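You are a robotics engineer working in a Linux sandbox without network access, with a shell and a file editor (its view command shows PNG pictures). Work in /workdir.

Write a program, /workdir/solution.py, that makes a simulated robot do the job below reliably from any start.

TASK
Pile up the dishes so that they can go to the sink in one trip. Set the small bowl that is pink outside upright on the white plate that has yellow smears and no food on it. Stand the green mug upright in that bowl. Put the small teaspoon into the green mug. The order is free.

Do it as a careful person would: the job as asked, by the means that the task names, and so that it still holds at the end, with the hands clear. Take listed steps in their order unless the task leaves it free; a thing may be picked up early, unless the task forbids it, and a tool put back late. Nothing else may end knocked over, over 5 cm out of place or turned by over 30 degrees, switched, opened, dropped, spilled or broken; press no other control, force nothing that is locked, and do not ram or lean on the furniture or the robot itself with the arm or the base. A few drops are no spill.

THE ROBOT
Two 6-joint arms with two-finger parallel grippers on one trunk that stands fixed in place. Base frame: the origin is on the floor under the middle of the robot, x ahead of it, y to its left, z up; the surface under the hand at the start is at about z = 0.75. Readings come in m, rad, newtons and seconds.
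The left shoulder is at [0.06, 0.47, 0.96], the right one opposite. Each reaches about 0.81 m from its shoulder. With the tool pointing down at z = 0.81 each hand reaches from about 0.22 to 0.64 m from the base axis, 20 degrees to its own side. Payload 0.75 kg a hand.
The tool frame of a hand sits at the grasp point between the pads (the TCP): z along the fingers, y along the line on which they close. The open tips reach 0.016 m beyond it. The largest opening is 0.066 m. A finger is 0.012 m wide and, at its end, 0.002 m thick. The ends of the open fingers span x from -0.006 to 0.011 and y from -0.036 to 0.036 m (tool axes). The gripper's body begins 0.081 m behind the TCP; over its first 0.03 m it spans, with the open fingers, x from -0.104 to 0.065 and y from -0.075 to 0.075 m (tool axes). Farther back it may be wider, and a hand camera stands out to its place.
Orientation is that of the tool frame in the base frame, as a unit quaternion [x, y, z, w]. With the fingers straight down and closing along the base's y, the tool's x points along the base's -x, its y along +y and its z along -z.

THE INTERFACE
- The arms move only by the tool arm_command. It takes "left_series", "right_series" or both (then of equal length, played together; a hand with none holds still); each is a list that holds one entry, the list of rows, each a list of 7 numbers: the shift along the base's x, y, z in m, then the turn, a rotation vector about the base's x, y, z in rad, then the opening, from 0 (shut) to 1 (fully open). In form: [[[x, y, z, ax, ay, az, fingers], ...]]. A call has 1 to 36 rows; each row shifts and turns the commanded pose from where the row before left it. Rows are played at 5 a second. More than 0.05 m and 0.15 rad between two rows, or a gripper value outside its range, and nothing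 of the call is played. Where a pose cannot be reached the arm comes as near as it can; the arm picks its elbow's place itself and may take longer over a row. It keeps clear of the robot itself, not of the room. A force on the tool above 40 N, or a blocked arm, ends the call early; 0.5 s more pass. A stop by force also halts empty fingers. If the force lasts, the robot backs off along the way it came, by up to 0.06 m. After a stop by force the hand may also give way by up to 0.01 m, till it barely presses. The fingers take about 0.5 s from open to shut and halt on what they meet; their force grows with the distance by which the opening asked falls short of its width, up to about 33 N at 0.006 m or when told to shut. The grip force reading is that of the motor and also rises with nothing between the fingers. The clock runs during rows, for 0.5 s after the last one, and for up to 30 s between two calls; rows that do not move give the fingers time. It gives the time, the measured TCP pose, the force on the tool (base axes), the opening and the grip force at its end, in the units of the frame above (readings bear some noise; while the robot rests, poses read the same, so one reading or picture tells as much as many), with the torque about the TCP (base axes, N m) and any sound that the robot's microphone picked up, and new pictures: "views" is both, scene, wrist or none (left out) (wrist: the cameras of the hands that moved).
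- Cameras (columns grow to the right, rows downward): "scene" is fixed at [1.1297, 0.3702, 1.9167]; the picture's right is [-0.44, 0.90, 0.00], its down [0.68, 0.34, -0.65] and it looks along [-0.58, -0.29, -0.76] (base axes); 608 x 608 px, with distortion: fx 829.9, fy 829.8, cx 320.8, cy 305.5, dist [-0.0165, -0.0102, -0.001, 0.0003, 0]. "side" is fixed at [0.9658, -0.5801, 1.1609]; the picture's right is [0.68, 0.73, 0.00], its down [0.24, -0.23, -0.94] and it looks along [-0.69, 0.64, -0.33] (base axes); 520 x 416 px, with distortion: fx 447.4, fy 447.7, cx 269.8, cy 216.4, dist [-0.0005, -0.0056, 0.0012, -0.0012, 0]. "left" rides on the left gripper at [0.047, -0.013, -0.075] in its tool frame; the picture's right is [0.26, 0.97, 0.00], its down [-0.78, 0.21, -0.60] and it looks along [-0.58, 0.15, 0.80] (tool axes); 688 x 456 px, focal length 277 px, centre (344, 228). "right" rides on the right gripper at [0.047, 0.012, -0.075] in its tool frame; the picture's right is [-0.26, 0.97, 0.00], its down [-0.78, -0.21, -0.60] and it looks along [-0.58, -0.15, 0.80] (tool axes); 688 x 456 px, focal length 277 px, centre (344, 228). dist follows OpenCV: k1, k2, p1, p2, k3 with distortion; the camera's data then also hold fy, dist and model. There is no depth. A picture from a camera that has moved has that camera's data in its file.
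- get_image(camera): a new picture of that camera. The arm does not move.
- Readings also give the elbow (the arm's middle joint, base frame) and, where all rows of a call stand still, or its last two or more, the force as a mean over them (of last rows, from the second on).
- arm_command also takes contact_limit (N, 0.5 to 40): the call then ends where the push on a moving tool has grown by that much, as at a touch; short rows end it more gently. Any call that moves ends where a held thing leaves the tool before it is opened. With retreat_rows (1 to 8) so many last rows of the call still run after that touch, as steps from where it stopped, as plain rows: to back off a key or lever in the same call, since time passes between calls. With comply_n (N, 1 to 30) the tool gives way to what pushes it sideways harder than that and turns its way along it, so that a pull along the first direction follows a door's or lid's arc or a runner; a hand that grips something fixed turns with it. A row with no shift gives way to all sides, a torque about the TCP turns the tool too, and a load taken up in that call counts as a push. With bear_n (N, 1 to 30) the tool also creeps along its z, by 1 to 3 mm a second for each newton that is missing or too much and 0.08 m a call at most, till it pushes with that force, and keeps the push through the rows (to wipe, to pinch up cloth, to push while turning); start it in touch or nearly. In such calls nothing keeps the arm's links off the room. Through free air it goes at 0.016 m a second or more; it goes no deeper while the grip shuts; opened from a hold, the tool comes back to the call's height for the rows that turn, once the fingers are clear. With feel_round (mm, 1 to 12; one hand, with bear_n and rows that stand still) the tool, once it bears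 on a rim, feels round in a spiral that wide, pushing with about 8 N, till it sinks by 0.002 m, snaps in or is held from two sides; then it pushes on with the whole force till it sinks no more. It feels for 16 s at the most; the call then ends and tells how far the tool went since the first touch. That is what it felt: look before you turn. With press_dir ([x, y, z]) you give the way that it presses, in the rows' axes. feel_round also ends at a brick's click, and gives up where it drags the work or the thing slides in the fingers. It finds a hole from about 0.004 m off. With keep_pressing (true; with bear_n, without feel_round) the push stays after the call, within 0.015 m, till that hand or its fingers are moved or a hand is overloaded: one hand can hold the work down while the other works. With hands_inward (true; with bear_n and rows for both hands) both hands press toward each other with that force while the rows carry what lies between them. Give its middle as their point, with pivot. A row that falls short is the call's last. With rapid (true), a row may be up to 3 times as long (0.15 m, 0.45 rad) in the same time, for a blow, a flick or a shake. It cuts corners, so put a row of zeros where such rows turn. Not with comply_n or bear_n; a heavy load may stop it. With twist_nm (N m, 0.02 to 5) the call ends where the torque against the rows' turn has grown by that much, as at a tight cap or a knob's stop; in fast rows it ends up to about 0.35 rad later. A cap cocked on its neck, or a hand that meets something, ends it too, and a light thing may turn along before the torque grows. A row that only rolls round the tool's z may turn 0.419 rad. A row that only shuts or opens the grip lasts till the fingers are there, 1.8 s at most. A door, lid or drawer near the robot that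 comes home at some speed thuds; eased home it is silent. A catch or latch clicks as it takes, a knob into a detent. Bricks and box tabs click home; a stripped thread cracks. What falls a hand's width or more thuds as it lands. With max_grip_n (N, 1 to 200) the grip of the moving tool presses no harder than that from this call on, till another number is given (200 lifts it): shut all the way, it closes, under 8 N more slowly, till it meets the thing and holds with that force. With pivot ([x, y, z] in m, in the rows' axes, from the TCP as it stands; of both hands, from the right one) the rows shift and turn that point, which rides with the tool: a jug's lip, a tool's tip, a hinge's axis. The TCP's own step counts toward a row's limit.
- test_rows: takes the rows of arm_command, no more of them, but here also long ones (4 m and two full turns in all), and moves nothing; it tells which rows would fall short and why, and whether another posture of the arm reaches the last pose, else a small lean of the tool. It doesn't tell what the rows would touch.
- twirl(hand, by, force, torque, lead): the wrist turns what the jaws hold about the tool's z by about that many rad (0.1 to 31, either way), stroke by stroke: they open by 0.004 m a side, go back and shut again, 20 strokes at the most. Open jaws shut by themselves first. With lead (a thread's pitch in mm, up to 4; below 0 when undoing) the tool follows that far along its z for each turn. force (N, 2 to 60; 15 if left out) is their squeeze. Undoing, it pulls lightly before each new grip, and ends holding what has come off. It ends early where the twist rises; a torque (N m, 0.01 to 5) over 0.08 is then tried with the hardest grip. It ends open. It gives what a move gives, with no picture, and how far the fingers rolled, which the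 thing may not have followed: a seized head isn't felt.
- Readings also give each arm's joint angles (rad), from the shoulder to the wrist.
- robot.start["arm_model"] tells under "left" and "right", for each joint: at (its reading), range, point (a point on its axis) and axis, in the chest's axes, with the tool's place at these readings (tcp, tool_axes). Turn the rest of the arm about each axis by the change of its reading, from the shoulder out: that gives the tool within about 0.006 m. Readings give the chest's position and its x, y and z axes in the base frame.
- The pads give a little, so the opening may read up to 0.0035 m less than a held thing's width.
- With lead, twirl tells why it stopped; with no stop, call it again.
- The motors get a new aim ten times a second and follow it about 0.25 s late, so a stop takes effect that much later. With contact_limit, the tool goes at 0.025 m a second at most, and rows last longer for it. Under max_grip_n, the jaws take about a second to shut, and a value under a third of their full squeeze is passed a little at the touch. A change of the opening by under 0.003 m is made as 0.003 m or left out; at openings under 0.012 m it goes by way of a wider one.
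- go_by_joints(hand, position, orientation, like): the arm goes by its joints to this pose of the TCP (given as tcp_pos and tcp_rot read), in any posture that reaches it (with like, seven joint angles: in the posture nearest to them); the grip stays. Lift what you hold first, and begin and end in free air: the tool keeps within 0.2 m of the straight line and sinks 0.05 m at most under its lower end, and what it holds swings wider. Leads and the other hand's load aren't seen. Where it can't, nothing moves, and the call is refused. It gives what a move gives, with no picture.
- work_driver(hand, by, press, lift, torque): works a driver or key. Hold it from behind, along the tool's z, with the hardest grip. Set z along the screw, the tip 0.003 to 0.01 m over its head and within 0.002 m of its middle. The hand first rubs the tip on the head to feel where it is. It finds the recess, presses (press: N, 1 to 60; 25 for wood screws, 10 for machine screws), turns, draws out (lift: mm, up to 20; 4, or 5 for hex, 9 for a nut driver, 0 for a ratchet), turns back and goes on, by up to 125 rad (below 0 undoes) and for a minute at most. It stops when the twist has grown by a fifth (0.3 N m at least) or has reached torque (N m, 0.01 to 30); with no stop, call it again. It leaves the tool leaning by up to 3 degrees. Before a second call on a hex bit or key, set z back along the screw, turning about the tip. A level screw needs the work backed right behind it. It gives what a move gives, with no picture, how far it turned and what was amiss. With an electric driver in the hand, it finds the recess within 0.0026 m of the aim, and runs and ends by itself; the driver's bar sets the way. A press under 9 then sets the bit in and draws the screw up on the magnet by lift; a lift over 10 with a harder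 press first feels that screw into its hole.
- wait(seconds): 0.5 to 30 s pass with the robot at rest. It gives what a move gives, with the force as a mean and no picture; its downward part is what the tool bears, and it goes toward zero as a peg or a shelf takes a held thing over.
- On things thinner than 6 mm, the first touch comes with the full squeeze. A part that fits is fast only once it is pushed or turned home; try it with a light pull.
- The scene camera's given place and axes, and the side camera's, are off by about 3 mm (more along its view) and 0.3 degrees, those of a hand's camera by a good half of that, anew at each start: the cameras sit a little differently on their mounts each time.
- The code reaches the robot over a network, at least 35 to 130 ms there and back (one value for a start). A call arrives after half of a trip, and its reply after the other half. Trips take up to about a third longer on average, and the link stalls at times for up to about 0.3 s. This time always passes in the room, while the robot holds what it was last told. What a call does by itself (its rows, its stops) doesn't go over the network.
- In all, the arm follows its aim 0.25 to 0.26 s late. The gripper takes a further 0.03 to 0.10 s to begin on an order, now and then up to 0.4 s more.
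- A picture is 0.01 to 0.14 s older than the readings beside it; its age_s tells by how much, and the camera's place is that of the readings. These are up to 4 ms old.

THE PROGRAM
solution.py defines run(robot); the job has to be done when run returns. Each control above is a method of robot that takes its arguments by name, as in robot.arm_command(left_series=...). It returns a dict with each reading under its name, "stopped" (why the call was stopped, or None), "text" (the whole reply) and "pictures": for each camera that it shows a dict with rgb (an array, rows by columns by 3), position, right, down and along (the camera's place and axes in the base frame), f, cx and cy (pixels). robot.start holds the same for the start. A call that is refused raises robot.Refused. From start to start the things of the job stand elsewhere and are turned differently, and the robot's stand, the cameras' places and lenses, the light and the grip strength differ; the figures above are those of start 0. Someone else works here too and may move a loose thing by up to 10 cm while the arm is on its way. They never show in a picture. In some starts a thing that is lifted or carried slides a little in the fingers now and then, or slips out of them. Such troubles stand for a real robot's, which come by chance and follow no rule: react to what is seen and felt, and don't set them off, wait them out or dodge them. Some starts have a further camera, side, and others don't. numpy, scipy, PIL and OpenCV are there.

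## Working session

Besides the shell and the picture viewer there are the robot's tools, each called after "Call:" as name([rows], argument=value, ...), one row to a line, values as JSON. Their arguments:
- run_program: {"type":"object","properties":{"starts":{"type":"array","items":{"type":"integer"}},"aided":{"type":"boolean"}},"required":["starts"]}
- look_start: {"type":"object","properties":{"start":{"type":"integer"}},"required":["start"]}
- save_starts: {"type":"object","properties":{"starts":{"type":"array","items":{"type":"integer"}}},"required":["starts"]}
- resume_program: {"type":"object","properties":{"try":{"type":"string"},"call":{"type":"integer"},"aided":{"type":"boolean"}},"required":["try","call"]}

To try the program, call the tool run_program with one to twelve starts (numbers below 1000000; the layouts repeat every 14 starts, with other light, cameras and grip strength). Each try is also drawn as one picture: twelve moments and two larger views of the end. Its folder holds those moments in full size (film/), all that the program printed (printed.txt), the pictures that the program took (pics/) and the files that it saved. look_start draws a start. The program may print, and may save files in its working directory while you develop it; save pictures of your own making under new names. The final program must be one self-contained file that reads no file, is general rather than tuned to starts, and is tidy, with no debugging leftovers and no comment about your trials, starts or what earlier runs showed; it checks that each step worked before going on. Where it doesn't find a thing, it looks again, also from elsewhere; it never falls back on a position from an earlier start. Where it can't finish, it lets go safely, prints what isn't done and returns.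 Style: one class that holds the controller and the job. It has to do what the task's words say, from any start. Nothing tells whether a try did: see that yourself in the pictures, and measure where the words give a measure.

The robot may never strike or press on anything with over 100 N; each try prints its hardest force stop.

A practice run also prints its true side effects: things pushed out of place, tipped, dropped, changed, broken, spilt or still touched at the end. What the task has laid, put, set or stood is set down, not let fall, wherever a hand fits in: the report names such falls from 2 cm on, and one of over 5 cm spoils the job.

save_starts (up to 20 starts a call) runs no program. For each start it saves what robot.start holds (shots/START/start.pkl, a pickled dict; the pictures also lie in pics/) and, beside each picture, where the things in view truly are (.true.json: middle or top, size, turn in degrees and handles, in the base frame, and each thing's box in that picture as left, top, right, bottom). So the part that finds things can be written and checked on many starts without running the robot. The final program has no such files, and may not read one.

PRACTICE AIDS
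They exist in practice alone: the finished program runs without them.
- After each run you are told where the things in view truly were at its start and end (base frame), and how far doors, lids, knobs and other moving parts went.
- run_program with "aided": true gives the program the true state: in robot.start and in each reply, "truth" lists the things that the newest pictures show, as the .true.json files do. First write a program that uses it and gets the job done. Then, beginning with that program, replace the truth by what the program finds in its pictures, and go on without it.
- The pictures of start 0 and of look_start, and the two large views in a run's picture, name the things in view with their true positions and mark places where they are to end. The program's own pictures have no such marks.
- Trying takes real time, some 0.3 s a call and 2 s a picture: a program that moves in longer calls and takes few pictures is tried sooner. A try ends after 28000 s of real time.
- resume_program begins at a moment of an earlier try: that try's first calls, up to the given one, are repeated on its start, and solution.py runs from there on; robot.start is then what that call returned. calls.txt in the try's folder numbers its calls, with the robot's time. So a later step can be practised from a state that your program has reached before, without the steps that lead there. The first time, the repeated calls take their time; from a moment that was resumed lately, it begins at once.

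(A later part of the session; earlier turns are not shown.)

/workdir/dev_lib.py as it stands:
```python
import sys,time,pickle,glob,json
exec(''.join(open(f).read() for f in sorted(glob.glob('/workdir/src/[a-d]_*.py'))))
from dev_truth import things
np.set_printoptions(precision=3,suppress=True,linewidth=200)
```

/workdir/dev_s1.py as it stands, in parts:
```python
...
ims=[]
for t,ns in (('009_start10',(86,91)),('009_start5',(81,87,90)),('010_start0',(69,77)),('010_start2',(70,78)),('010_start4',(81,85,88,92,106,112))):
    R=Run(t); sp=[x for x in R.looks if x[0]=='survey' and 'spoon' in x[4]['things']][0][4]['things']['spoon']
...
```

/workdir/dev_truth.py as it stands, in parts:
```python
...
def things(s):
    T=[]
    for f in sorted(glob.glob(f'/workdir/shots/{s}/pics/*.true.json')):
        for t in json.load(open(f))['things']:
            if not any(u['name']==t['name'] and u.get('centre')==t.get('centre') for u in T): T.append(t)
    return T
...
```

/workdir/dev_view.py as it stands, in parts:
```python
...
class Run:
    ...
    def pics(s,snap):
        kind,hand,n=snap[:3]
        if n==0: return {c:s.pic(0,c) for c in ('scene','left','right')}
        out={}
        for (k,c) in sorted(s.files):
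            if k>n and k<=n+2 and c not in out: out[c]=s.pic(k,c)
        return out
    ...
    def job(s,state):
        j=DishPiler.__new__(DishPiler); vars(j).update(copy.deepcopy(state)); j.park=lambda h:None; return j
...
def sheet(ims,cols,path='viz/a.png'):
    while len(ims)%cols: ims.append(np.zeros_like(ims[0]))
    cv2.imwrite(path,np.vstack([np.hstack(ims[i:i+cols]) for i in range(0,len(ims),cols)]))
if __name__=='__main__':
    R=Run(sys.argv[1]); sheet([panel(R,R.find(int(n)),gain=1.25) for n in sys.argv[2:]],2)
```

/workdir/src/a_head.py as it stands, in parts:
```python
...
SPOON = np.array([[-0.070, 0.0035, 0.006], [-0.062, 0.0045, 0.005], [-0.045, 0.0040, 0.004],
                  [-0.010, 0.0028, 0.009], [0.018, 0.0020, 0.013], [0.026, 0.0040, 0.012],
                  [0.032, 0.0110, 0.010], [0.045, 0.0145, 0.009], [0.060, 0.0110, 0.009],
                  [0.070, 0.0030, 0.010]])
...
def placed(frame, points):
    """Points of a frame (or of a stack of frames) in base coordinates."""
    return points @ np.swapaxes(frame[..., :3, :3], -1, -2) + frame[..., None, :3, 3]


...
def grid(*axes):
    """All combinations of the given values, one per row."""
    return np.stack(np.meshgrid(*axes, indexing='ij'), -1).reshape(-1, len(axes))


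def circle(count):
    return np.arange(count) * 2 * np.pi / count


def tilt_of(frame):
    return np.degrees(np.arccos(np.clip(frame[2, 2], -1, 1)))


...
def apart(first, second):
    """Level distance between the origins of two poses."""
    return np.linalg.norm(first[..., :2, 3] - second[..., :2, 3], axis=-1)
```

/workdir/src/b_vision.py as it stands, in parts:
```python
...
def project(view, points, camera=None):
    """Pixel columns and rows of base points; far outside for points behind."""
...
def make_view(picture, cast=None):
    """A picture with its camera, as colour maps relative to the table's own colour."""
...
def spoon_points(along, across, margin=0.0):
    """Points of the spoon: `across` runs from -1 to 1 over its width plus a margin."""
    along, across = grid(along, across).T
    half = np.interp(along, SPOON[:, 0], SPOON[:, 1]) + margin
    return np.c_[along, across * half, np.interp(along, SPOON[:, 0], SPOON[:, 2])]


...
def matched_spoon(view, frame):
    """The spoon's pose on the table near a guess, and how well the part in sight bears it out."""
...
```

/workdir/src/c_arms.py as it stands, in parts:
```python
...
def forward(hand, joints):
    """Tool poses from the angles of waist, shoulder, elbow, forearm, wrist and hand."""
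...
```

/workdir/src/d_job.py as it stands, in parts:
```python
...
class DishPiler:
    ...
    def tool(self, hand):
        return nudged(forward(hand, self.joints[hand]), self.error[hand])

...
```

View /workdir/viz/a.png

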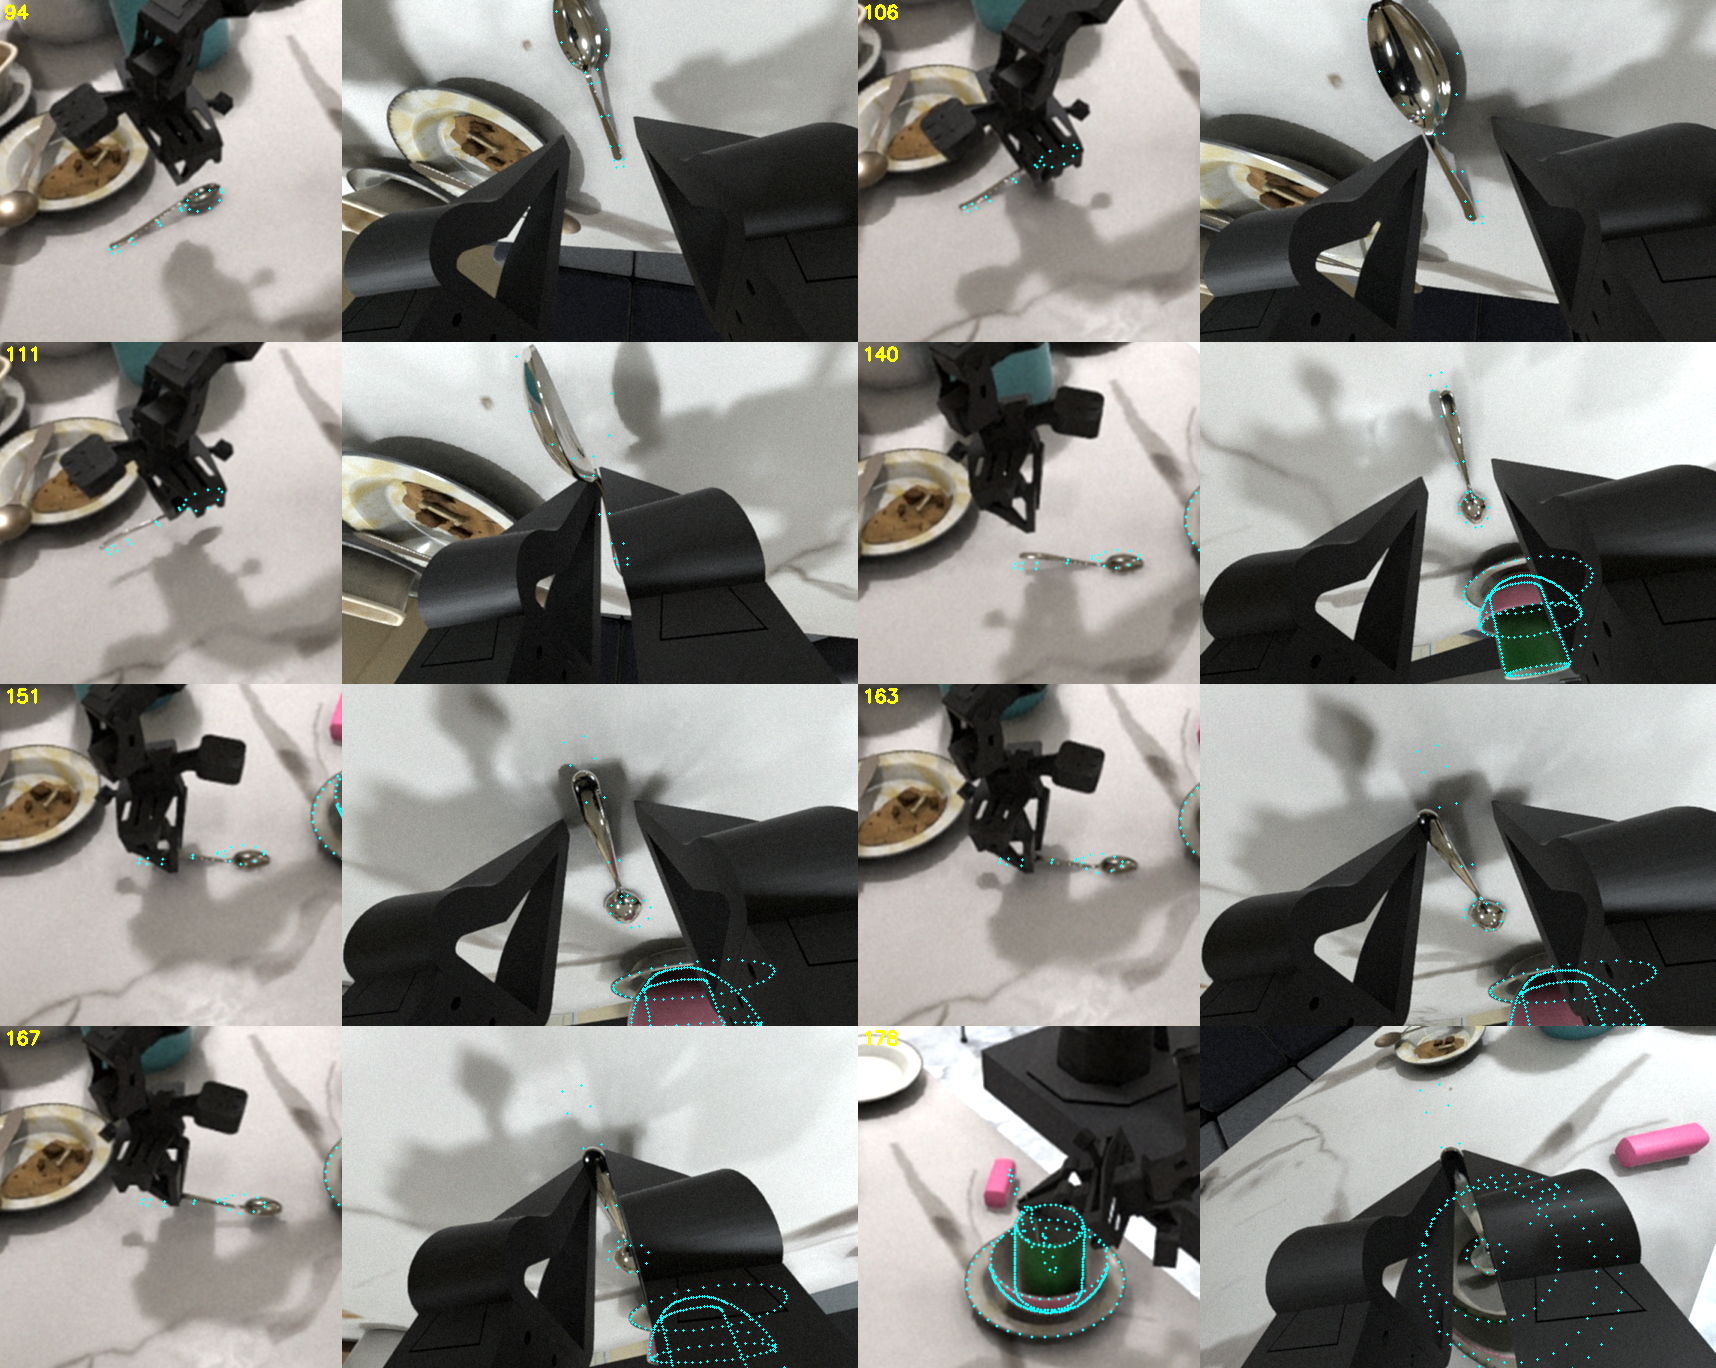

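```bash
cd /workdir; cat > dev_s2.py <<'E'
from dev_view import *
def cases(tags,held=False):
    for t in tags:
        R=Run(t); now=None
        for s in R.looks:
            kind,hand,n,before,after,truth=s
            if kind!='look' or 'spoon' not in before['things']: continue
            isheld=before['held'] is not None and before['held'].name=='spoon'
            if held!=isheld or (not held and (before['held'] or abs(before['gap'][hand]-0.037)>0.0045 or apart(before['things']['spoon'],forward(hand,before['joints'][hand]))>0.1 or apart(before['things']['mug'],before['things']['bowl'])>0.05)): continue
            P=R.pics(s); j=R.job(before); j.beyond=None
            w=make_view(P[hand],after['casts'][hand]); w.camera=j.tool(hand)@np.linalg.inv(forward(hand,j.joints[hand]))@w.camera
            w.rgb=P[hand]['rgb']
            yield t,n+2,j,hand,w,truth
if __name__=='__main__':
    ims=[]
    for t,n,j,hand,w,truth in cases(['009_start5','012_start1','012_start2','012_start4','012_start6','012_start7']):
        z=j.tool(hand)[2,3]
        if z<0.8 or 180-tilt_of(j.tool(hand))>22 or len(ims)>=12: continue
        f,sc=matched_spoon(w,j.things['spoon'])
        g=grid(np.arange(-0.03,0.03,0.0002),np.arange(-0.09,0.09,0.0002)); pts=np.c_[g[:,1],g[:,0],np.interp(g[:,1],SPOON[:,0],SPOON[:,2])]
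        px=project(w,placed(f,pts)).astype(np.float32).reshape(300,900,2)
        im=cv2.remap(np.ascontiguousarray(w.rgb[:,:,::-1]),px[...,0],px[...,1],cv2.INTER_CUBIC)[40:260].copy()
        for p in spoon_points(np.arange(-0.07,0.0701,0.005),(-1,1)): cv2.circle(im,(int((p[0]+0.09)/0.0002),int((p[1]+0.03)/0.0002)-40),1,(255,255,0),-1)
        cv2.putText(im,'%s %d T%d'%(t,n,truth['spoon']['tilt']),(4,18),0,0.6,(0,255,255),1); ims.append(im)
    sheet(ims,2); print(truth['spoon'])
E
python dev_s2.py
```

```text
{'name': 'teaspoon', 'centre': [0.579, -0.157, 0.757], 'size': [0.14, 0.029, 0.014], 'yaw': -56.0, 'tilt': 5, 'foot_top_z': [0.749, 0.765], 'handles': [[0.568, -0.142, 0.757]]}
```

View /workdir/viz/a.png

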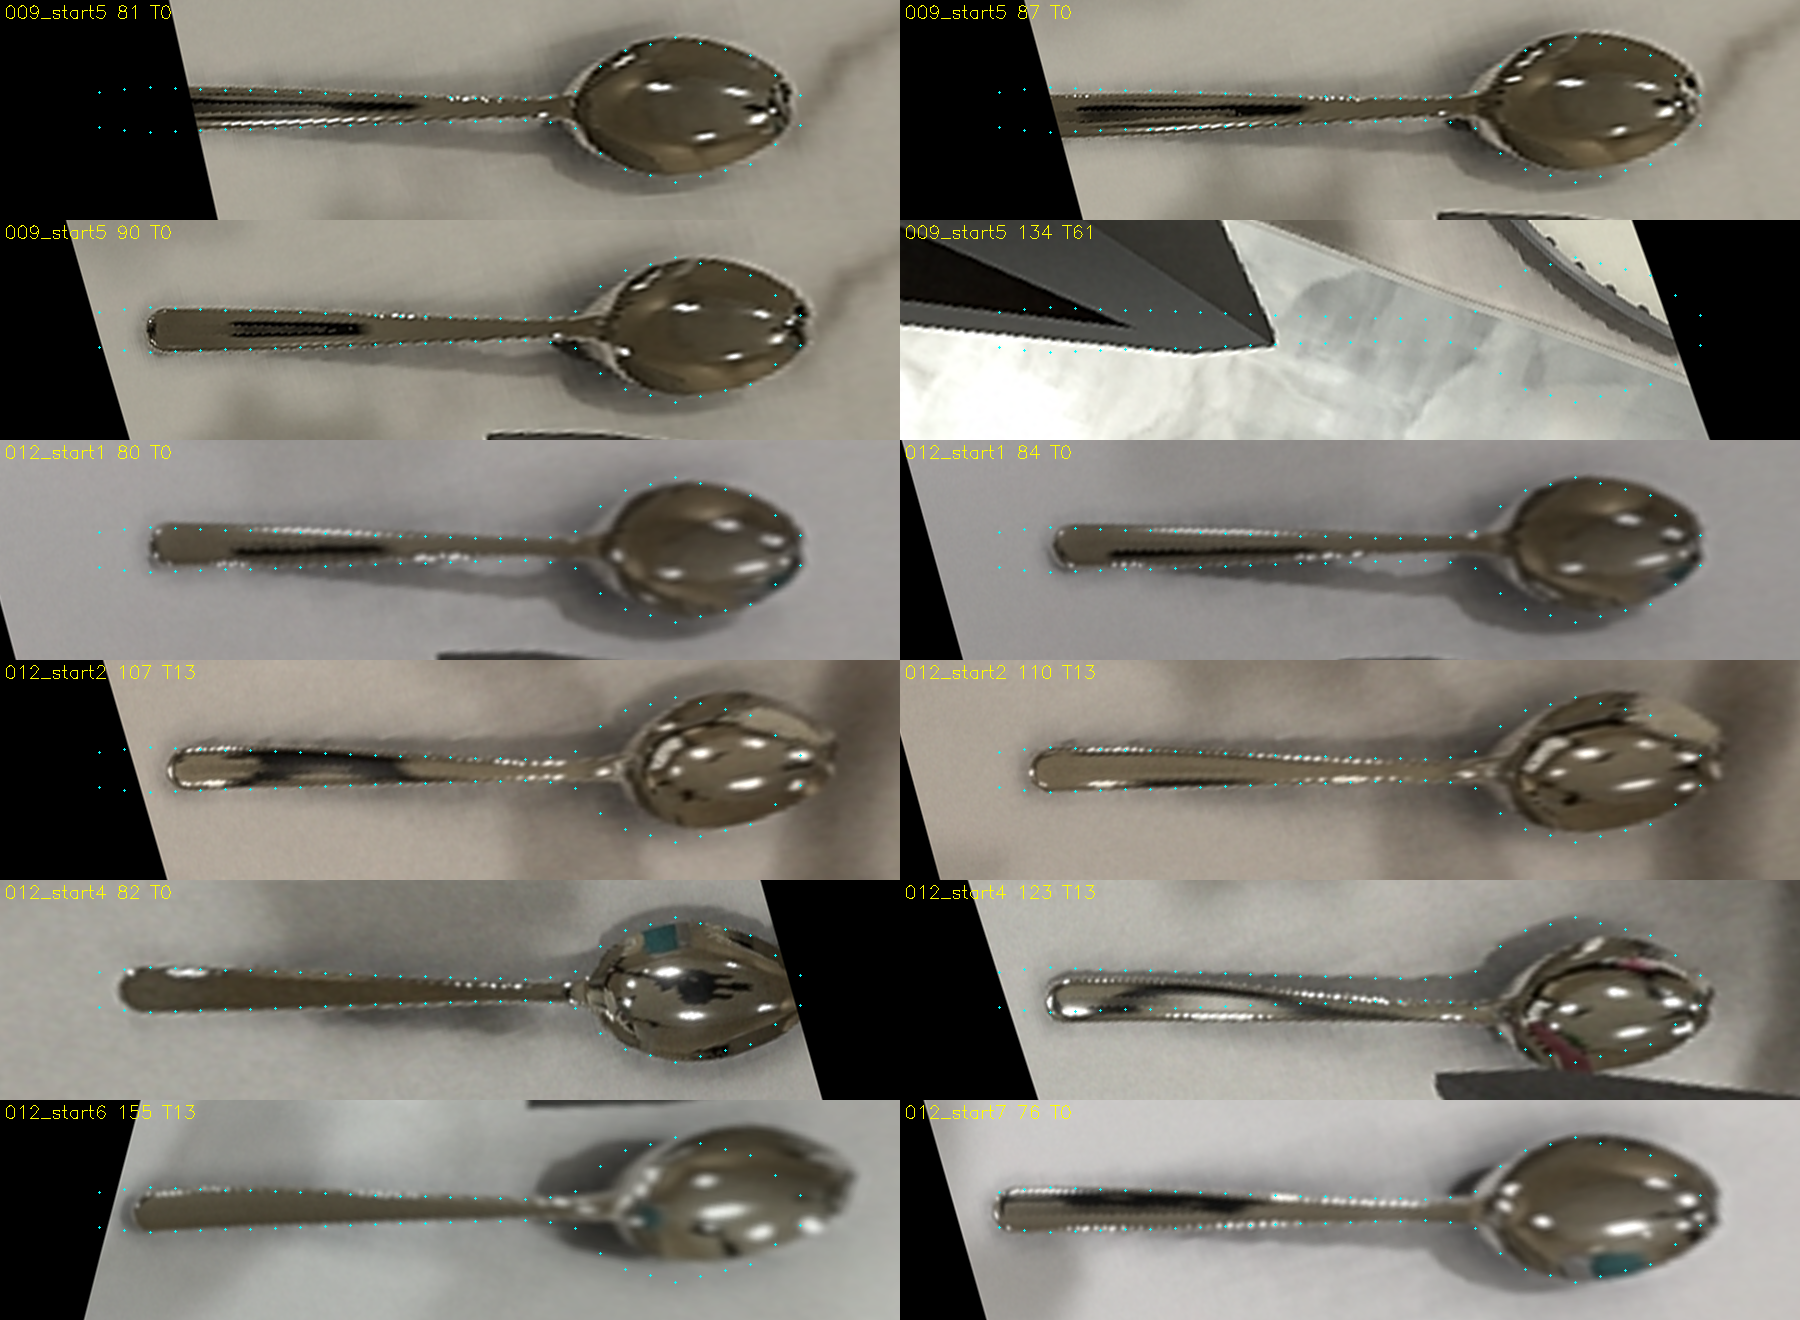

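```bash
cd /workdir && cat build.sh && wc -l src/*.py && cat src/a_head.py
```

```text
#!/bin/sh
cd /workdir
case "$1" in
final) cat src/[a-d]_*.py > solution.py;;
exp) cat src/[a-d]_*.py src/z_dev.py src/y_exp.py > solution.py;;
*) cat src/[a-d]_*.py src/z_dev.py > solution.py;;
esac
python -c "import ast;ast.parse(open('solution.py').read())" && wc -l solution.py
  115 src/a_head.py
  400 src/b_vision.py
  170 src/c_arms.py
  592 src/d_job.py
   53 src/y_exp.py
  105 src/z_dev.py
 1435 total
"""Pile up the dishes: the pink bowl on the smeared plate, the green mug in the
bowl, the teaspoon in the mug.

Poses are 4x4 matrices in the base frame. A thing's frame has its origin under
its middle, z up, and x toward the mug's handle or the spoon's head.
"""
from contextlib import suppress
from types import SimpleNamespace

import cv2
import numpy as np
from scipy.linalg import block_diag
from scipy.ndimage import map_coordinates
from scipy.spatial.transform import Rotation

TABLE = 0.75
HANDS = ('left', 'right')
UP = np.array([0.0, 0.0, 1.0])
WORK_AREA = ((0.14, 0.86), (-0.66, 0.56))
SPOON_AREA = ((0.22, 0.8), (-0.55, 0.5))
LEVEL = (0.01, 0.01, 1e-5, 1e-5, 1e-5, 1e-5)

# The round things. Going outward over the rim, at radius `ring` and height
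# `rim`, the picture turns to `colour`. `wall` lists heights and radii of the
# coloured outside.
ROUND = {
    'plate': SimpleNamespace(colour='dark', ring=0.0905, rim=0.0245, radius=0.0925, height=0.028, floor=0.005, wall=None),
    'bowl': SimpleNamespace(colour='pink', ring=0.0655, rim=0.0605, radius=0.0675, height=0.062, floor=0.018, wall=np.array(
        [[0.008, 0.031], [0.014, 0.040], [0.022, 0.048], [0.030, 0.055], [0.040, 0.061], [0.050, 0.065], [0.061, 0.067]])),
    'mug': SimpleNamespace(colour='green', ring=0.0363, rim=0.0935, radius=0.039, height=0.095, floor=0.010, wall=np.array(
        [[0.003, 0.038], [0.030, 0.038], [0.050, 0.038], [0.065, 0.038], [0.080, 0.038], [0.093, 0.038]])),
    'cup': SimpleNamespace(colour='dark', ring=0.038, rim=0.091, radius=0.042, height=0.095, wall=None),
}
# The teaspoon as it lies: place along it, half width and height.
SPOON = np.array([[-0.070, 0.0035, 0.006], [-0.062, 0.0045, 0.005], [-0.045, 0.0040, 0.004],
                  [-0.010, 0.0028, 0.009], [0.018, 0.0020, 0.013], [0.026, 0.0040, 0.012],
                  [0.032, 0.0110, 0.010], [0.045, 0.0145, 0.009], [0.060, 0.0110, 0.009],
                  [0.070, 0.0030, 0.010]])
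# The middle of the mug's handle, as distance from the axis and height.
HANDLE = np.array([[0.046, 0.082], [0.056, 0.080], [0.065, 0.073], [0.071, 0.062],
                   [0.071, 0.050], [0.065, 0.039], [0.056, 0.032], [0.046, 0.029]])


# ------------------------------------------------------------------ geometry

def pose(position=(0.0, 0.0, 0.0), rotation=None):
    """Poses from positions and rotation matrices; both may be stacks."""
    position = np.asarray(position, float)
    rotation = np.eye(3) if rotation is None else np.asarray(rotation, float)
    out = np.zeros(np.broadcast_shapes(position.shape[:-1], rotation.shape[:-2]) + (4, 4))
    out[..., :3, :3], out[..., :3, 3], out[..., 3, 3] = rotation, position, 1.0
    return out


def turn(vector):
    """Rotation matrices from rotation vectors."""
    vector = np.asarray(vector, float)
    return Rotation.from_rotvec(vector.reshape(-1, 3)).as_matrix().reshape(vector.shape + (3,))


def about(axis, angle):
    """Rotation matrices about 'x', 'y' or 'z'."""
    return turn(np.asarray(angle, float)[..., None] * np.eye(3)['xyz'.index(axis)])


def turn_between(first, second):
    """The rotation vector, in base axes, that leads from one pose to another."""
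    return Rotation.from_matrix(second[..., :3, :3] @ np.swapaxes(first[..., :3, :3], -1, -2)).as_rotvec()


def nudged(frame, change):
    """A pose shifted by change[:3] and turned about its origin by change[3:]."""
    change = np.asarray(change, float)
    return pose(frame[..., :3, 3] + change[..., :3], turn(change[..., 3:]) @ frame[..., :3, :3])


def shifted(frame, shift):
    return pose(frame[..., :3, 3] + shift, frame[..., :3, :3])


def placed(frame, points):
    """Points of a frame (or of a stack of frames) in base coordinates."""
    return points @ np.swapaxes(frame[..., :3, :3], -1, -2) + frame[..., None, :3, 3]


def unit(vector):
    return vector / (np.linalg.norm(vector, axis=-1, keepdims=True) + 1e-12)


def heading(angle):
    angle = np.asarray(angle, float)
    return np.stack([np.cos(angle), np.sin(angle), np.zeros_like(angle)], -1)


def grid(*axes):
    """All combinations of the given values, one per row."""
    return np.stack(np.meshgrid(*axes, indexing='ij'), -1).reshape(-1, len(axes))


def circle(count):
    return np.arange(count) * 2 * np.pi / count


def tilt_of(frame):
    return np.degrees(np.arccos(np.clip(frame[2, 2], -1, 1)))


def yaw_of(frame):
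    return np.arctan2(frame[1, 0], frame[0, 0])


def apart(first, second):
    """Level distance between the origins of two poses."""
    return np.linalg.norm(first[..., :2, 3] - second[..., :2, 3], axis=-1)
```

```bash
cd /workdir && cat src/b_vision.py
```

```text
# -------------------------------------------------------------------- vision

def project(view, points, camera=None):
    """Pixel columns and rows of base points; far outside for points behind."""
    camera = view.camera if camera is None else camera
    local = (points - camera[..., None, :3, 3]) @ camera[..., :3, :3]
    depth = np.maximum(local[..., 2], 1e-4)
    x, y = local[..., 0] / depth, local[..., 1] / depth
    if view.dist is not None:
        k1, k2, p1, p2, k3 = view.dist
        r2 = np.minimum(x * x + y * y, 2.0)
        k = 1 + r2 * (k1 + r2 * (k2 + r2 * k3))
        x, y = (x * k + 2 * p1 * x * y + p2 * (r2 + 2 * x * x),
                y * k + p1 * (r2 + 2 * y * y) + 2 * p2 * x * y)
    return np.stack([view.fx * x + view.cx - 0.5, view.fy * y + view.cy - 0.5], -1)


def pixel_index(view, pixels):
    """Nearest rows and columns; what lies outside falls on the hidden border."""
    rows, columns = view.clear.shape
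    return (np.clip(pixels[..., 1] + 0.5, 0, rows - 1).astype(np.intp),
            np.clip(pixels[..., 0] + 0.5, 0, columns - 1).astype(np.intp))


def disc(radius):
    return cv2.getStructuringElement(cv2.MORPH_ELLIPSE, (2 * radius + 1,) * 2)


def make_view(picture, cast=None):
    """A picture with its camera, as colour maps relative to the table's own colour."""
    axes = np.array([picture['right'], picture['down'], picture['along']], float).T
    view = SimpleNamespace(
        camera=pose(picture['position'], Rotation.from_matrix(axes).as_matrix()),
        fx=picture['f'], fy=picture.get('fy', picture['f']), cx=picture['cx'], cy=picture['cy'],
        dist=picture.get('dist'), votes={})
    rgb = cv2.GaussianBlur(np.asarray(picture['rgb'], np.float32), (0, 0), 0.6)
    view.clear = np.zeros(rgb.shape[:2], bool)
    view.clear[2:-2, 2:-2] = True

    index = pixel_index(view, project(view, grid(np.arange(0.24, 0.8, 0.01), np.arange(-0.4, 0.4, 0.01), [TABLE])))
    table = rgb[index][view.clear[index]]
    if len(table) < 200:
        table = rgb.reshape(-1, 3)[::29]
    bright = table.mean(1)
    table = table[bright >= 0.55 * np.percentile(bright, 90)]
    view.cast = np.median(table / (table.mean(1, keepdims=True) + 1e-3), 0) if cast is None else cast
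    red, green, blue = cv2.split(rgb / (view.cast * max(np.median(table.mean(1)), 20.0)).astype(np.float32))

    total = red + green + blue + 0.25
    view.light = (red + green + blue) / 3
    view.maps = {'dark': -0.4 * np.log(total / 3),
                 'pink': np.clip(np.minimum(red + blue - 2 * green, 2 * (red - green)) / total, 0, 1),
                 'green': np.clip((green - np.maximum(red, blue)) / total, 0, 1),
                 'yellow': (np.minimum(red, green) - blue) / total,
                 'brown': np.minimum(red - green, green - blue) / total,
                 'teal': (np.minimum(green, blue) - red) / total}
    view.painted = {'pink': view.maps['pink'] > 0.08, 'green': view.maps['green'] > 0.06}
    black = (view.light < 0.3) & ~view.painted['pink'] & ~view.painted['green']
    black = cv2.morphologyEx(black.astype(np.uint8), cv2.MORPH_OPEN, disc(3))
    _, labels, sizes, _ = cv2.connectedComponentsWithStats(black)
    robot = sizes[:, cv2.CC_STAT_AREA] > 4000
    robot[labels[~view.clear]], robot[0] = True, False
    view.clear &= cv2.dilate(robot[labels].astype(np.uint8), disc(3)) == 0
    view.open_to = {'pink': view.clear & ~view.painted['green'], 'green': view.clear & ~view.painted['pink']}
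    view.open_to['dark'] = view.open_to['pink'] & view.open_to['green']
    return view


def behind(view, things, margin=2):
    """The view without the pixels that these round things cover."""
    free = np.ones_like(view.clear)
    for name, frame in things.items():
        free &= ~silhouette(view, name, frame, margin)
    return SimpleNamespace(**{**vars(view), 'open_to': {colour: mask & free for colour, mask in view.open_to.items()}})


def edge_votes(view, colour, slack):
    """Per direction (16) and pixel: does the colour rise that way within `slack` pixels?"""
    if (colour, slack) not in view.votes:
        across = cv2.Sobel(view.maps[colour], cv2.CV_32F, 1, 0) / 4
        down = cv2.Sobel(view.maps[colour], cv2.CV_32F, 0, 1) / 4
        size = np.hypot(across, down) + 1e-6
        low, high = (0.03, 0.09) if colour == 'dark' else (0.012, 0.035)
        strength = np.clip((size - low) / (high - low), 0, 1) * view.clear
        layers = []
        for angle in circle(16):
            agreement = (across * np.float32(np.cos(angle)) + down * np.float32(np.sin(angle))) / size
            layer = strength * np.clip((agreement - 0.85) / 0.1, 0, 1)
            layers.append(cv2.dilate((255 * layer).astype(np.uint8), disc(slack)))
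        view.votes[colour, slack] = np.stack(layers)
    return view.votes[colour, slack]


def rim_points(name, count):
    return ROUND[name].ring * heading(circle(count)) + ROUND[name].rim * UP


def outward(pixels):
    """Normals of a projected rim that is seen from its open side."""
    along = np.roll(pixels, -1, -2) - np.roll(pixels, 1, -2)
    return unit(np.stack([-along[..., 1], along[..., 0]], -1))


def wall_points(name, count):
    """Points on the coloured outside, and their normals."""
    height, radius = ROUND[name].wall.T
    around = heading(circle(count))[:, None]
    normals = unit(around - np.gradient(radius, height)[:, None] * UP)
    return (radius[:, None] * around + height[:, None] * UP).reshape(-1, 3), normals.reshape(-1, 3)


def rim_votes(view, name, frames, slack, camera, count):
    """For points round a rim: whether its edge shows there, whether they are in sight, and their pixels."""
    shape = ROUND[name]
    pixels = project(view, placed(frames, rim_points(name, count)), camera)
    normals, index = outward(pixels), pixel_index(view, pixels)
    direction = np.round(np.arctan2(normals[..., 1], normals[..., 0]) * 8 / np.pi).astype(np.intp) % 16
    layers = edge_votes(view, shape.colour, slack)
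    votes = layers[(direction, *index)]
    if name == 'cup':
        votes = np.maximum(votes, layers[((direction + 8) % 16, *index)])
    return votes / 255, view.open_to[shape.colour][index], pixels


def evidence(view, name, frames, slack, camera=None, count=32):
    """How well a view bears out a round thing at these poses: about 0.5 and more
    where it is, 0 where it is out of sight, below 0 where it is not."""
    shape = ROUND[name]
    camera = view.camera if camera is None else camera
    open_to = view.open_to[shape.colour]
    eye = np.einsum('...ji,...j->...i', frames[..., :3, :3], camera[..., :3, 3] - frames[..., :3, 3])
    sees_inside = eye[..., 2] > shape.rim
    votes, in_sight, _ = rim_votes(view, name, frames, slack, camera, count)
    score = sees_inside * (in_sight * (votes - 0.3)).mean(-1)
    if shape.wall is None:
        return score

    painted = view.painted[shape.colour]
    index = pixel_index(view, project(view, placed(frames, rim_points(name, 12) * (0.8, 0.8, 1)), camera))
    score = score - sees_inside * painted[index].mean(-1)
    points, normals = wall_points(name, count // 2)
    facing = np.maximum((unit(eye[..., None, :] - points) * normals).sum(-1) - 0.2, 0)
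    index = pixel_index(view, project(view, placed(frames, points), camera))
    agreed = (facing * open_to[index] * (2 * painted[index] - 1)).sum(-1)
    return score + 0.6 * agreed / (facing.sum(-1) + 0.01 * len(points))


def outline(view, name, frame, camera, count=96):
    """Points of a thing that show as edges, and the way in which its colour rises there."""
    shape = ROUND[name]
    points = rim_points(name, count)
    normals = outward(project(view, placed(frame, points), camera))
    if (camera[:3, 3] - frame[:3, 3]) @ frame[:3, 2] < shape.rim:
        points, normals = points[:0], normals[:0]
    if shape.wall is None:
        return points, normals
    wall = wall_points(name, 60)[0]
    pixels = np.clip(project(view, placed(frame, wall), camera), -1e4, 1e4).astype(np.float32)
    hull = cv2.convexHull(pixels, returnPoints=False)[:, 0]
    points, normals = [points], [normals]
    for first, second in zip(hull, np.roll(hull, -1)):
        along = pixels[second] - pixels[first]
        if min(wall[first, 2], wall[second, 2]) < shape.wall[-1, 0]:
            pieces = int(np.linalg.norm(wall[second] - wall[first]) / 0.004) + 1
            points.append(wall[first] + (np.arange(pieces)[:, None] + 0.5) / pieces * (wall[second] - wall[first]))
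            normals.append(np.tile(unit(np.array([-along[1], along[0]])), (pieces, 1)))
    return np.concatenate(points), np.concatenate(normals)


def edge_offsets(view, colour, pixels, normals, reach):
    """How far along the normals the real edges lie, in pixels, with weights."""
    steps = np.arange(-reach - 1, reach + 1.01, 0.25)
    line = np.clip(pixels[:, None] + steps[:, None] * normals[:, None], -9, 9999)
    profile = map_coordinates(view.maps[colour], [line[..., 1], line[..., 0]], order=1)
    rise, steps = profile[:, 8:] - profile[:, :-8], steps[4:-4]
    best = (np.minimum(rise, 0.1) * np.exp(-0.5 * (steps / reach) ** 2) + rise).argmax(1)
    each = np.arange(len(pixels))
    usable = view.open_to[colour][pixel_index(view, line[each, best + 4])] & (best > 0) & (best < len(steps) - 1)
    return steps[best], usable * np.clip((rise[each, best] - 0.015) / 0.05, 0, 1)


def fit_outlines(sightings, start, information, reaches=(7, 5, 4, 3, 2, 2)):
    """Robust least squares on the things' edges; gives the unknowns and their covariance.

    sightings(x) lists (view, name, thing's pose, camera's pose) for the unknowns
    x, which have a prior of zero with the given information matrix.
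    """
    x = np.array(start, float)
    for reach in reaches:
        seen = sightings(x)
        outlines = [outline(*sighting) for sighting in seen]

        def drawn(changed):
            return [project(view, placed(frame, points), camera)
                    for (view, _, frame, camera), (points, _) in zip(changed, outlines)]

        pixels = drawn(seen)
        found = [edge_offsets(view, ROUND[name].colour, at, normals, reach)
                 for (view, name, _, _), at, (_, normals) in zip(seen, pixels, outlines)]
        offsets, weights = (np.concatenate(part) for part in zip(*found))
        pixels, normals = np.concatenate(pixels), np.concatenate([normals for _, normals in outlines])
        slopes = np.array([((np.concatenate(drawn(sightings(x + change))) - pixels) * normals).sum(1) / 1e-5
                           for change in 1e-5 * np.eye(len(x))]).T * (weights > 0)[:, None]
        step = np.zeros(len(x))
        for spread in np.array([1.0, 0.8, 0.6, 0.6, 0.6]) * reach:
            trust = 0.15 * weights / (1 + ((offsets - slopes @ step) / spread) ** 2) ** 2
            total = slopes.T @ (slopes * trust[:, None]) + information
            step = np.linalg.solve(total, slopes.T @ (trust * offsets) - information @ x)
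        x += step
    return x, np.linalg.inv(total)


def peaks(frames, scores, least, distance, most=6):
    """The best scoring poses that lie at least `distance` apart."""
    found, scores = [], scores.copy()
    while len(found) < most and scores.max() >= least:
        best = scores.argmax()
        found.append((frames[best], scores[best]))
        scores[apart(frames, frames[best]) < distance] = -np.inf
    return found


def best_poses(view, name, frames, step):
    """Those of the poses, about `step` apart, that a view bears out best."""
    distance = np.linalg.norm(view.camera[:3, 3] - frames[:, :3, 3].mean(0) - ROUND[name].rim * UP)
    slack = int(np.clip(np.round(0.75 * step * view.fx / distance), 2, 7))
    scores = [evidence(view, name, part, slack) for part in np.array_split(frames, len(frames) // 4000 + 1)]
    return peaks(frames, np.concatenate(scores), 0.15, ROUND[name].radius)


def refined(view, name, frame, freedom):
    """A pose fitted to one view, within the given spreads, and its evidence."""
    change, _ = fit_outlines(lambda x: [(view, name, nudged(frame, x), view.camera)], np.zeros(6),
                             np.diag(1 / np.square(freedom)), (5, 3, 2))
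    frame = nudged(frame, change)
    return frame, evidence(view, name, frame, 2, count=80)


def plate_marks(view, frame):
    """How yellow a plate's smears are, and what share of its well is covered by food."""
    spots = grid(*[np.arange(-0.085, 0.086, 0.003)] * 2)
    radius = np.linalg.norm(spots, axis=1)
    index = pixel_index(view, project(view, placed(frame, np.c_[spots, np.interp(radius, (0.05, 0.07), (0.008, 0.025))])))
    shown = view.open_to['dark'][index] & (view.maps['teal'][index] < 0.04)
    yellow = view.maps['yellow'][index][shown & (radius < 0.085)]
    brown = view.maps['brown'][index][shown & (radius < 0.055)]
    if len(yellow) < 1200 or len(brown) < 400:
        return 0.0, 0.0
    return np.percentile(yellow, 90) - np.percentile(yellow, 30), np.mean(brown > 0.05)


def silhouette(view, name, frame, margin=0):
    """The pixels that a round thing covers, without any handle."""
    shape = ROUND[name]
    points = rim_points(name, 40) * (shape.radius / shape.ring, shape.radius / shape.ring, 1)
    points = np.r_[points, points * (1, 1, 0.5) if shape.wall is None else wall_points(name, 40)[0]]
    pixels = project(view, placed(frame, points))
    mask = np.zeros(view.clear.shape, np.uint8)
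    if np.abs(pixels).max() < 2e4:
        cv2.fillConvexPoly(mask, cv2.convexHull(np.round(pixels).astype(np.int32)), 1)
    return cv2.dilate(mask, disc(margin)) > 0


def handle_evidence(view, frame):
    """For each of 72 turns of the mug about its axis, how well a view shows the handle there."""
    points = placed(frame @ pose(rotation=about('z', circle(72))), np.insert(HANDLE, 1, 0.0, axis=1))
    index = pixel_index(view, project(view, points))
    telling = view.open_to['green'] & ~silhouette(view, 'mug', frame, 2)
    return (telling[index] * (2 * view.painted['green'][index] - 1)).mean(-1)


def spoon_points(along, across, margin=0.0):
    """Points of the spoon: `across` runs from -1 to 1 over its width plus a margin."""
    along, across = grid(along, across).T
    half = np.interp(along, SPOON[:, 0], SPOON[:, 1]) + margin
    return np.c_[along, across * half, np.interp(along, SPOON[:, 0], SPOON[:, 2])]


def spoon_evidence(view, frames, grain, slack=0, head_only=False):
    """How well a view shows glinting metal against a plain ground at these poses (up to 1).

    `grain` is the number of pixels over which a sharp edge changes.
    """
    shade = view.maps['dark']
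    if ('metal', grain, slack) not in view.votes:
        view.votes['metal', grain, slack] = (cv2.dilate(shade, disc(slack)),
                                             cv2.morphologyEx(shade, cv2.MORPH_GRADIENT, disc(grain)))
    darkest, glint = view.votes['metal', grain, slack]

    def at(points):
        return pixel_index(view, project(view, placed(frames, points)))

    ring = SPOON[7] * (1, 0, 1) + 0.031 * heading(circle(12))
    ground = at(ring if head_only else np.r_[spoon_points(np.arange(-0.07, 0.071, 0.014), (-1, 1), 0.010),
                                             spoon_points((-0.080, 0.079), (-1, 0, 1))])
    level = np.median(shade[ground], -1)[..., None]

    def odd(values):
        return np.clip((np.abs(values - level) - 0.05) / 0.11, 0, 1)

    def metal(index):
        shown = view.open_to['dark'][index]
        return (odd(darkest[index]) * shown).mean(-1) * np.clip(glint[index] * shown / 0.12, 0, 1).mean(-1)

    clutter = np.where(view.open_to['dark'][ground], odd(shade[ground]), 0.6).mean(-1)
    head = metal(at(spoon_points(np.arange(0.032, 0.068, 0.008), (-0.75, 0, 0.75))))
    if head_only:
        return head - 1.3 * clutter
    return np.sqrt(head * metal(at(spoon_points(np.arange(-0.067, 0.026, 0.005), (-0.5, 0.5))))) - 1.3 * clutter


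def find_spoon(view, area):
    """The most spoon-like pose on the table within an area, and its evidence."""
    head = pose((-SPOON[7, 0], 0.0, 0.0))
    spots = pose(grid(np.arange(*area[0], 0.006), np.arange(*area[1], 0.006), [TABLE]))
    distance = np.linalg.norm(view.camera[:3, 3] - spots[:, :3, 3].mean(0))
    grain = int(np.clip(np.round(0.0025 * view.fx / distance), 2, 6))
    best = (None, 0.0)
    for spot, _ in peaks(spots, spoon_evidence(view, spots @ head, grain, 1, head_only=True), 0.1, 0.02, most=10):
        moves = grid(*[(-0.005, 0.0, 0.005)] * 2, [0.0], [0.0], [0.0], circle(90))
        frames = nudged(spot, moves) @ head
        frame = frames[spoon_evidence(view, frames, grain, grain).argmax()]
        for step in (0.002, 0.001):
            moves = grid(*[np.arange(-2, 3) * step] * 2, [0.0], [0.0], [0.0], np.arange(-2, 3) * step * 15)
            scores = spoon_evidence(view, nudged(frame, moves), grain)
            frame = nudged(frame, moves[np.argsort(scores)[-6:]].mean(0))
        if scores.max() > best[1]:
            best = (frame, scores.max())
    return best


def spoon_match(view, frames, camera=None):
    """How well the spoon stands out from the ground on both sides of it (above 0 where
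    it is, below 0 where it is not), and the share of it that is in sight."""
    along = np.arange(-0.069, 0.07, 0.003)

    def sample(across, margin):
        index = pixel_index(view, project(view, placed(frames, spoon_points(along, across, margin)), camera))
        shape = frames.shape[:-2] + (len(along), len(across))
        return view.maps['dark'][index].reshape(shape), view.open_to['dark'][index].reshape(shape)

    inside = sample((-0.7, 0.0, 0.7), 0.0)[0]
    sides, shown = sample((-1, 1), 0.005)
    contrast = np.clip((np.abs(inside[..., None] - sides[..., None, :]) - 0.03) / 0.16, 0, 1).mean((-2, -1))
    weights = shown.all(-1) / len(along)
    return (weights * (contrast - 0.35)).sum(-1), weights.sum(-1)


def matched_spoon(view, frame):
    """The spoon's pose on the table near a guess, and how well the part in sight bears it out."""
    for step, count, angle in ((0.003, 10, 0.04), (0.001, 3, 0.012)):
        moves = grid(*[np.arange(-count, count + 1) * step] * 2, [0.0], [0.0], [0.0], np.arange(-4, 5) * angle)
        frame = nudged(frame, moves[np.argsort(spoon_match(view, nudged(frame, moves))[0])[-3:]].mean(0))
    score, share = spoon_match(view, frame)
    return frame, score / max(share, 0.5)


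def searched(score, start, covariance):
    """The best scoring values within a prior, found by ever narrower sampling."""
    draws = np.random.default_rng(0).standard_normal((2000, len(start)))
    draws[0] = 0.0
    best = np.zeros(len(start))
    root = np.linalg.cholesky(covariance)
    for scale, slack, count in ((1.3, 7, 2000), (0.5, 4, 800), (0.2, 2, 500)):
        tries = best + scale * draws[:count]
        best = tries[(score(start + tries @ root.T, slack) - 0.005 * np.square(tries).sum(1)).argmax()]
    return start + root @ best


def shows(view, name, frame, slack=3):
    """Whether a view bears out a round thing at this pose, as far as it is in sight."""
    votes, in_sight, pixels = rim_votes(view, name, frame, slack, view.camera, 120)
    lengths = in_sight * np.linalg.norm(np.roll(pixels, 1, 0) - pixels, axis=1).clip(0, 30)
    return (lengths @ votes > max(120, 0.5 * lengths.sum())
            or evidence(view, name, frame, slack, count=80) > max(0.08, 0.35 * in_sight.mean()))


def on_level(area, step, height=TABLE):
    return pose(grid(np.arange(*area[0], step), np.arange(*area[1], step), [height]))


def around(frame, reach):
    return [(middle - reach, middle + reach) for middle in frame[:2, 3]]


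def find_round(view, name, area, height=TABLE):
    """Poses of round things of a kind that stand in an area, with their evidence, best first."""
    found = [refined(view, name, frame, LEVEL) for frame, _ in best_poses(view, name, on_level(area, 0.005, height), 0.005)]
    return sorted(found, key=lambda item: -item[1])


def find_jugs(view):
    """Places on the table above which a tall teal body shows."""
    spots = on_level(WORK_AREA, 0.015)
    body = np.concatenate([0.04 * heading(circle(6)) + height * UP for height in (0.0, 0.04, 0.08, 0.12)])
    index = pixel_index(view, project(view, placed(spots, body)))
    teal = (view.maps['teal'][index] > 0.05) & ~view.painted['green'][index]
    scores = np.where(view.clear[index], 2.0 * teal - 1, 0).mean(-1)
    return [frame for frame, _ in peaks(spots, scores, 0.3, 0.15, most=2)]
```

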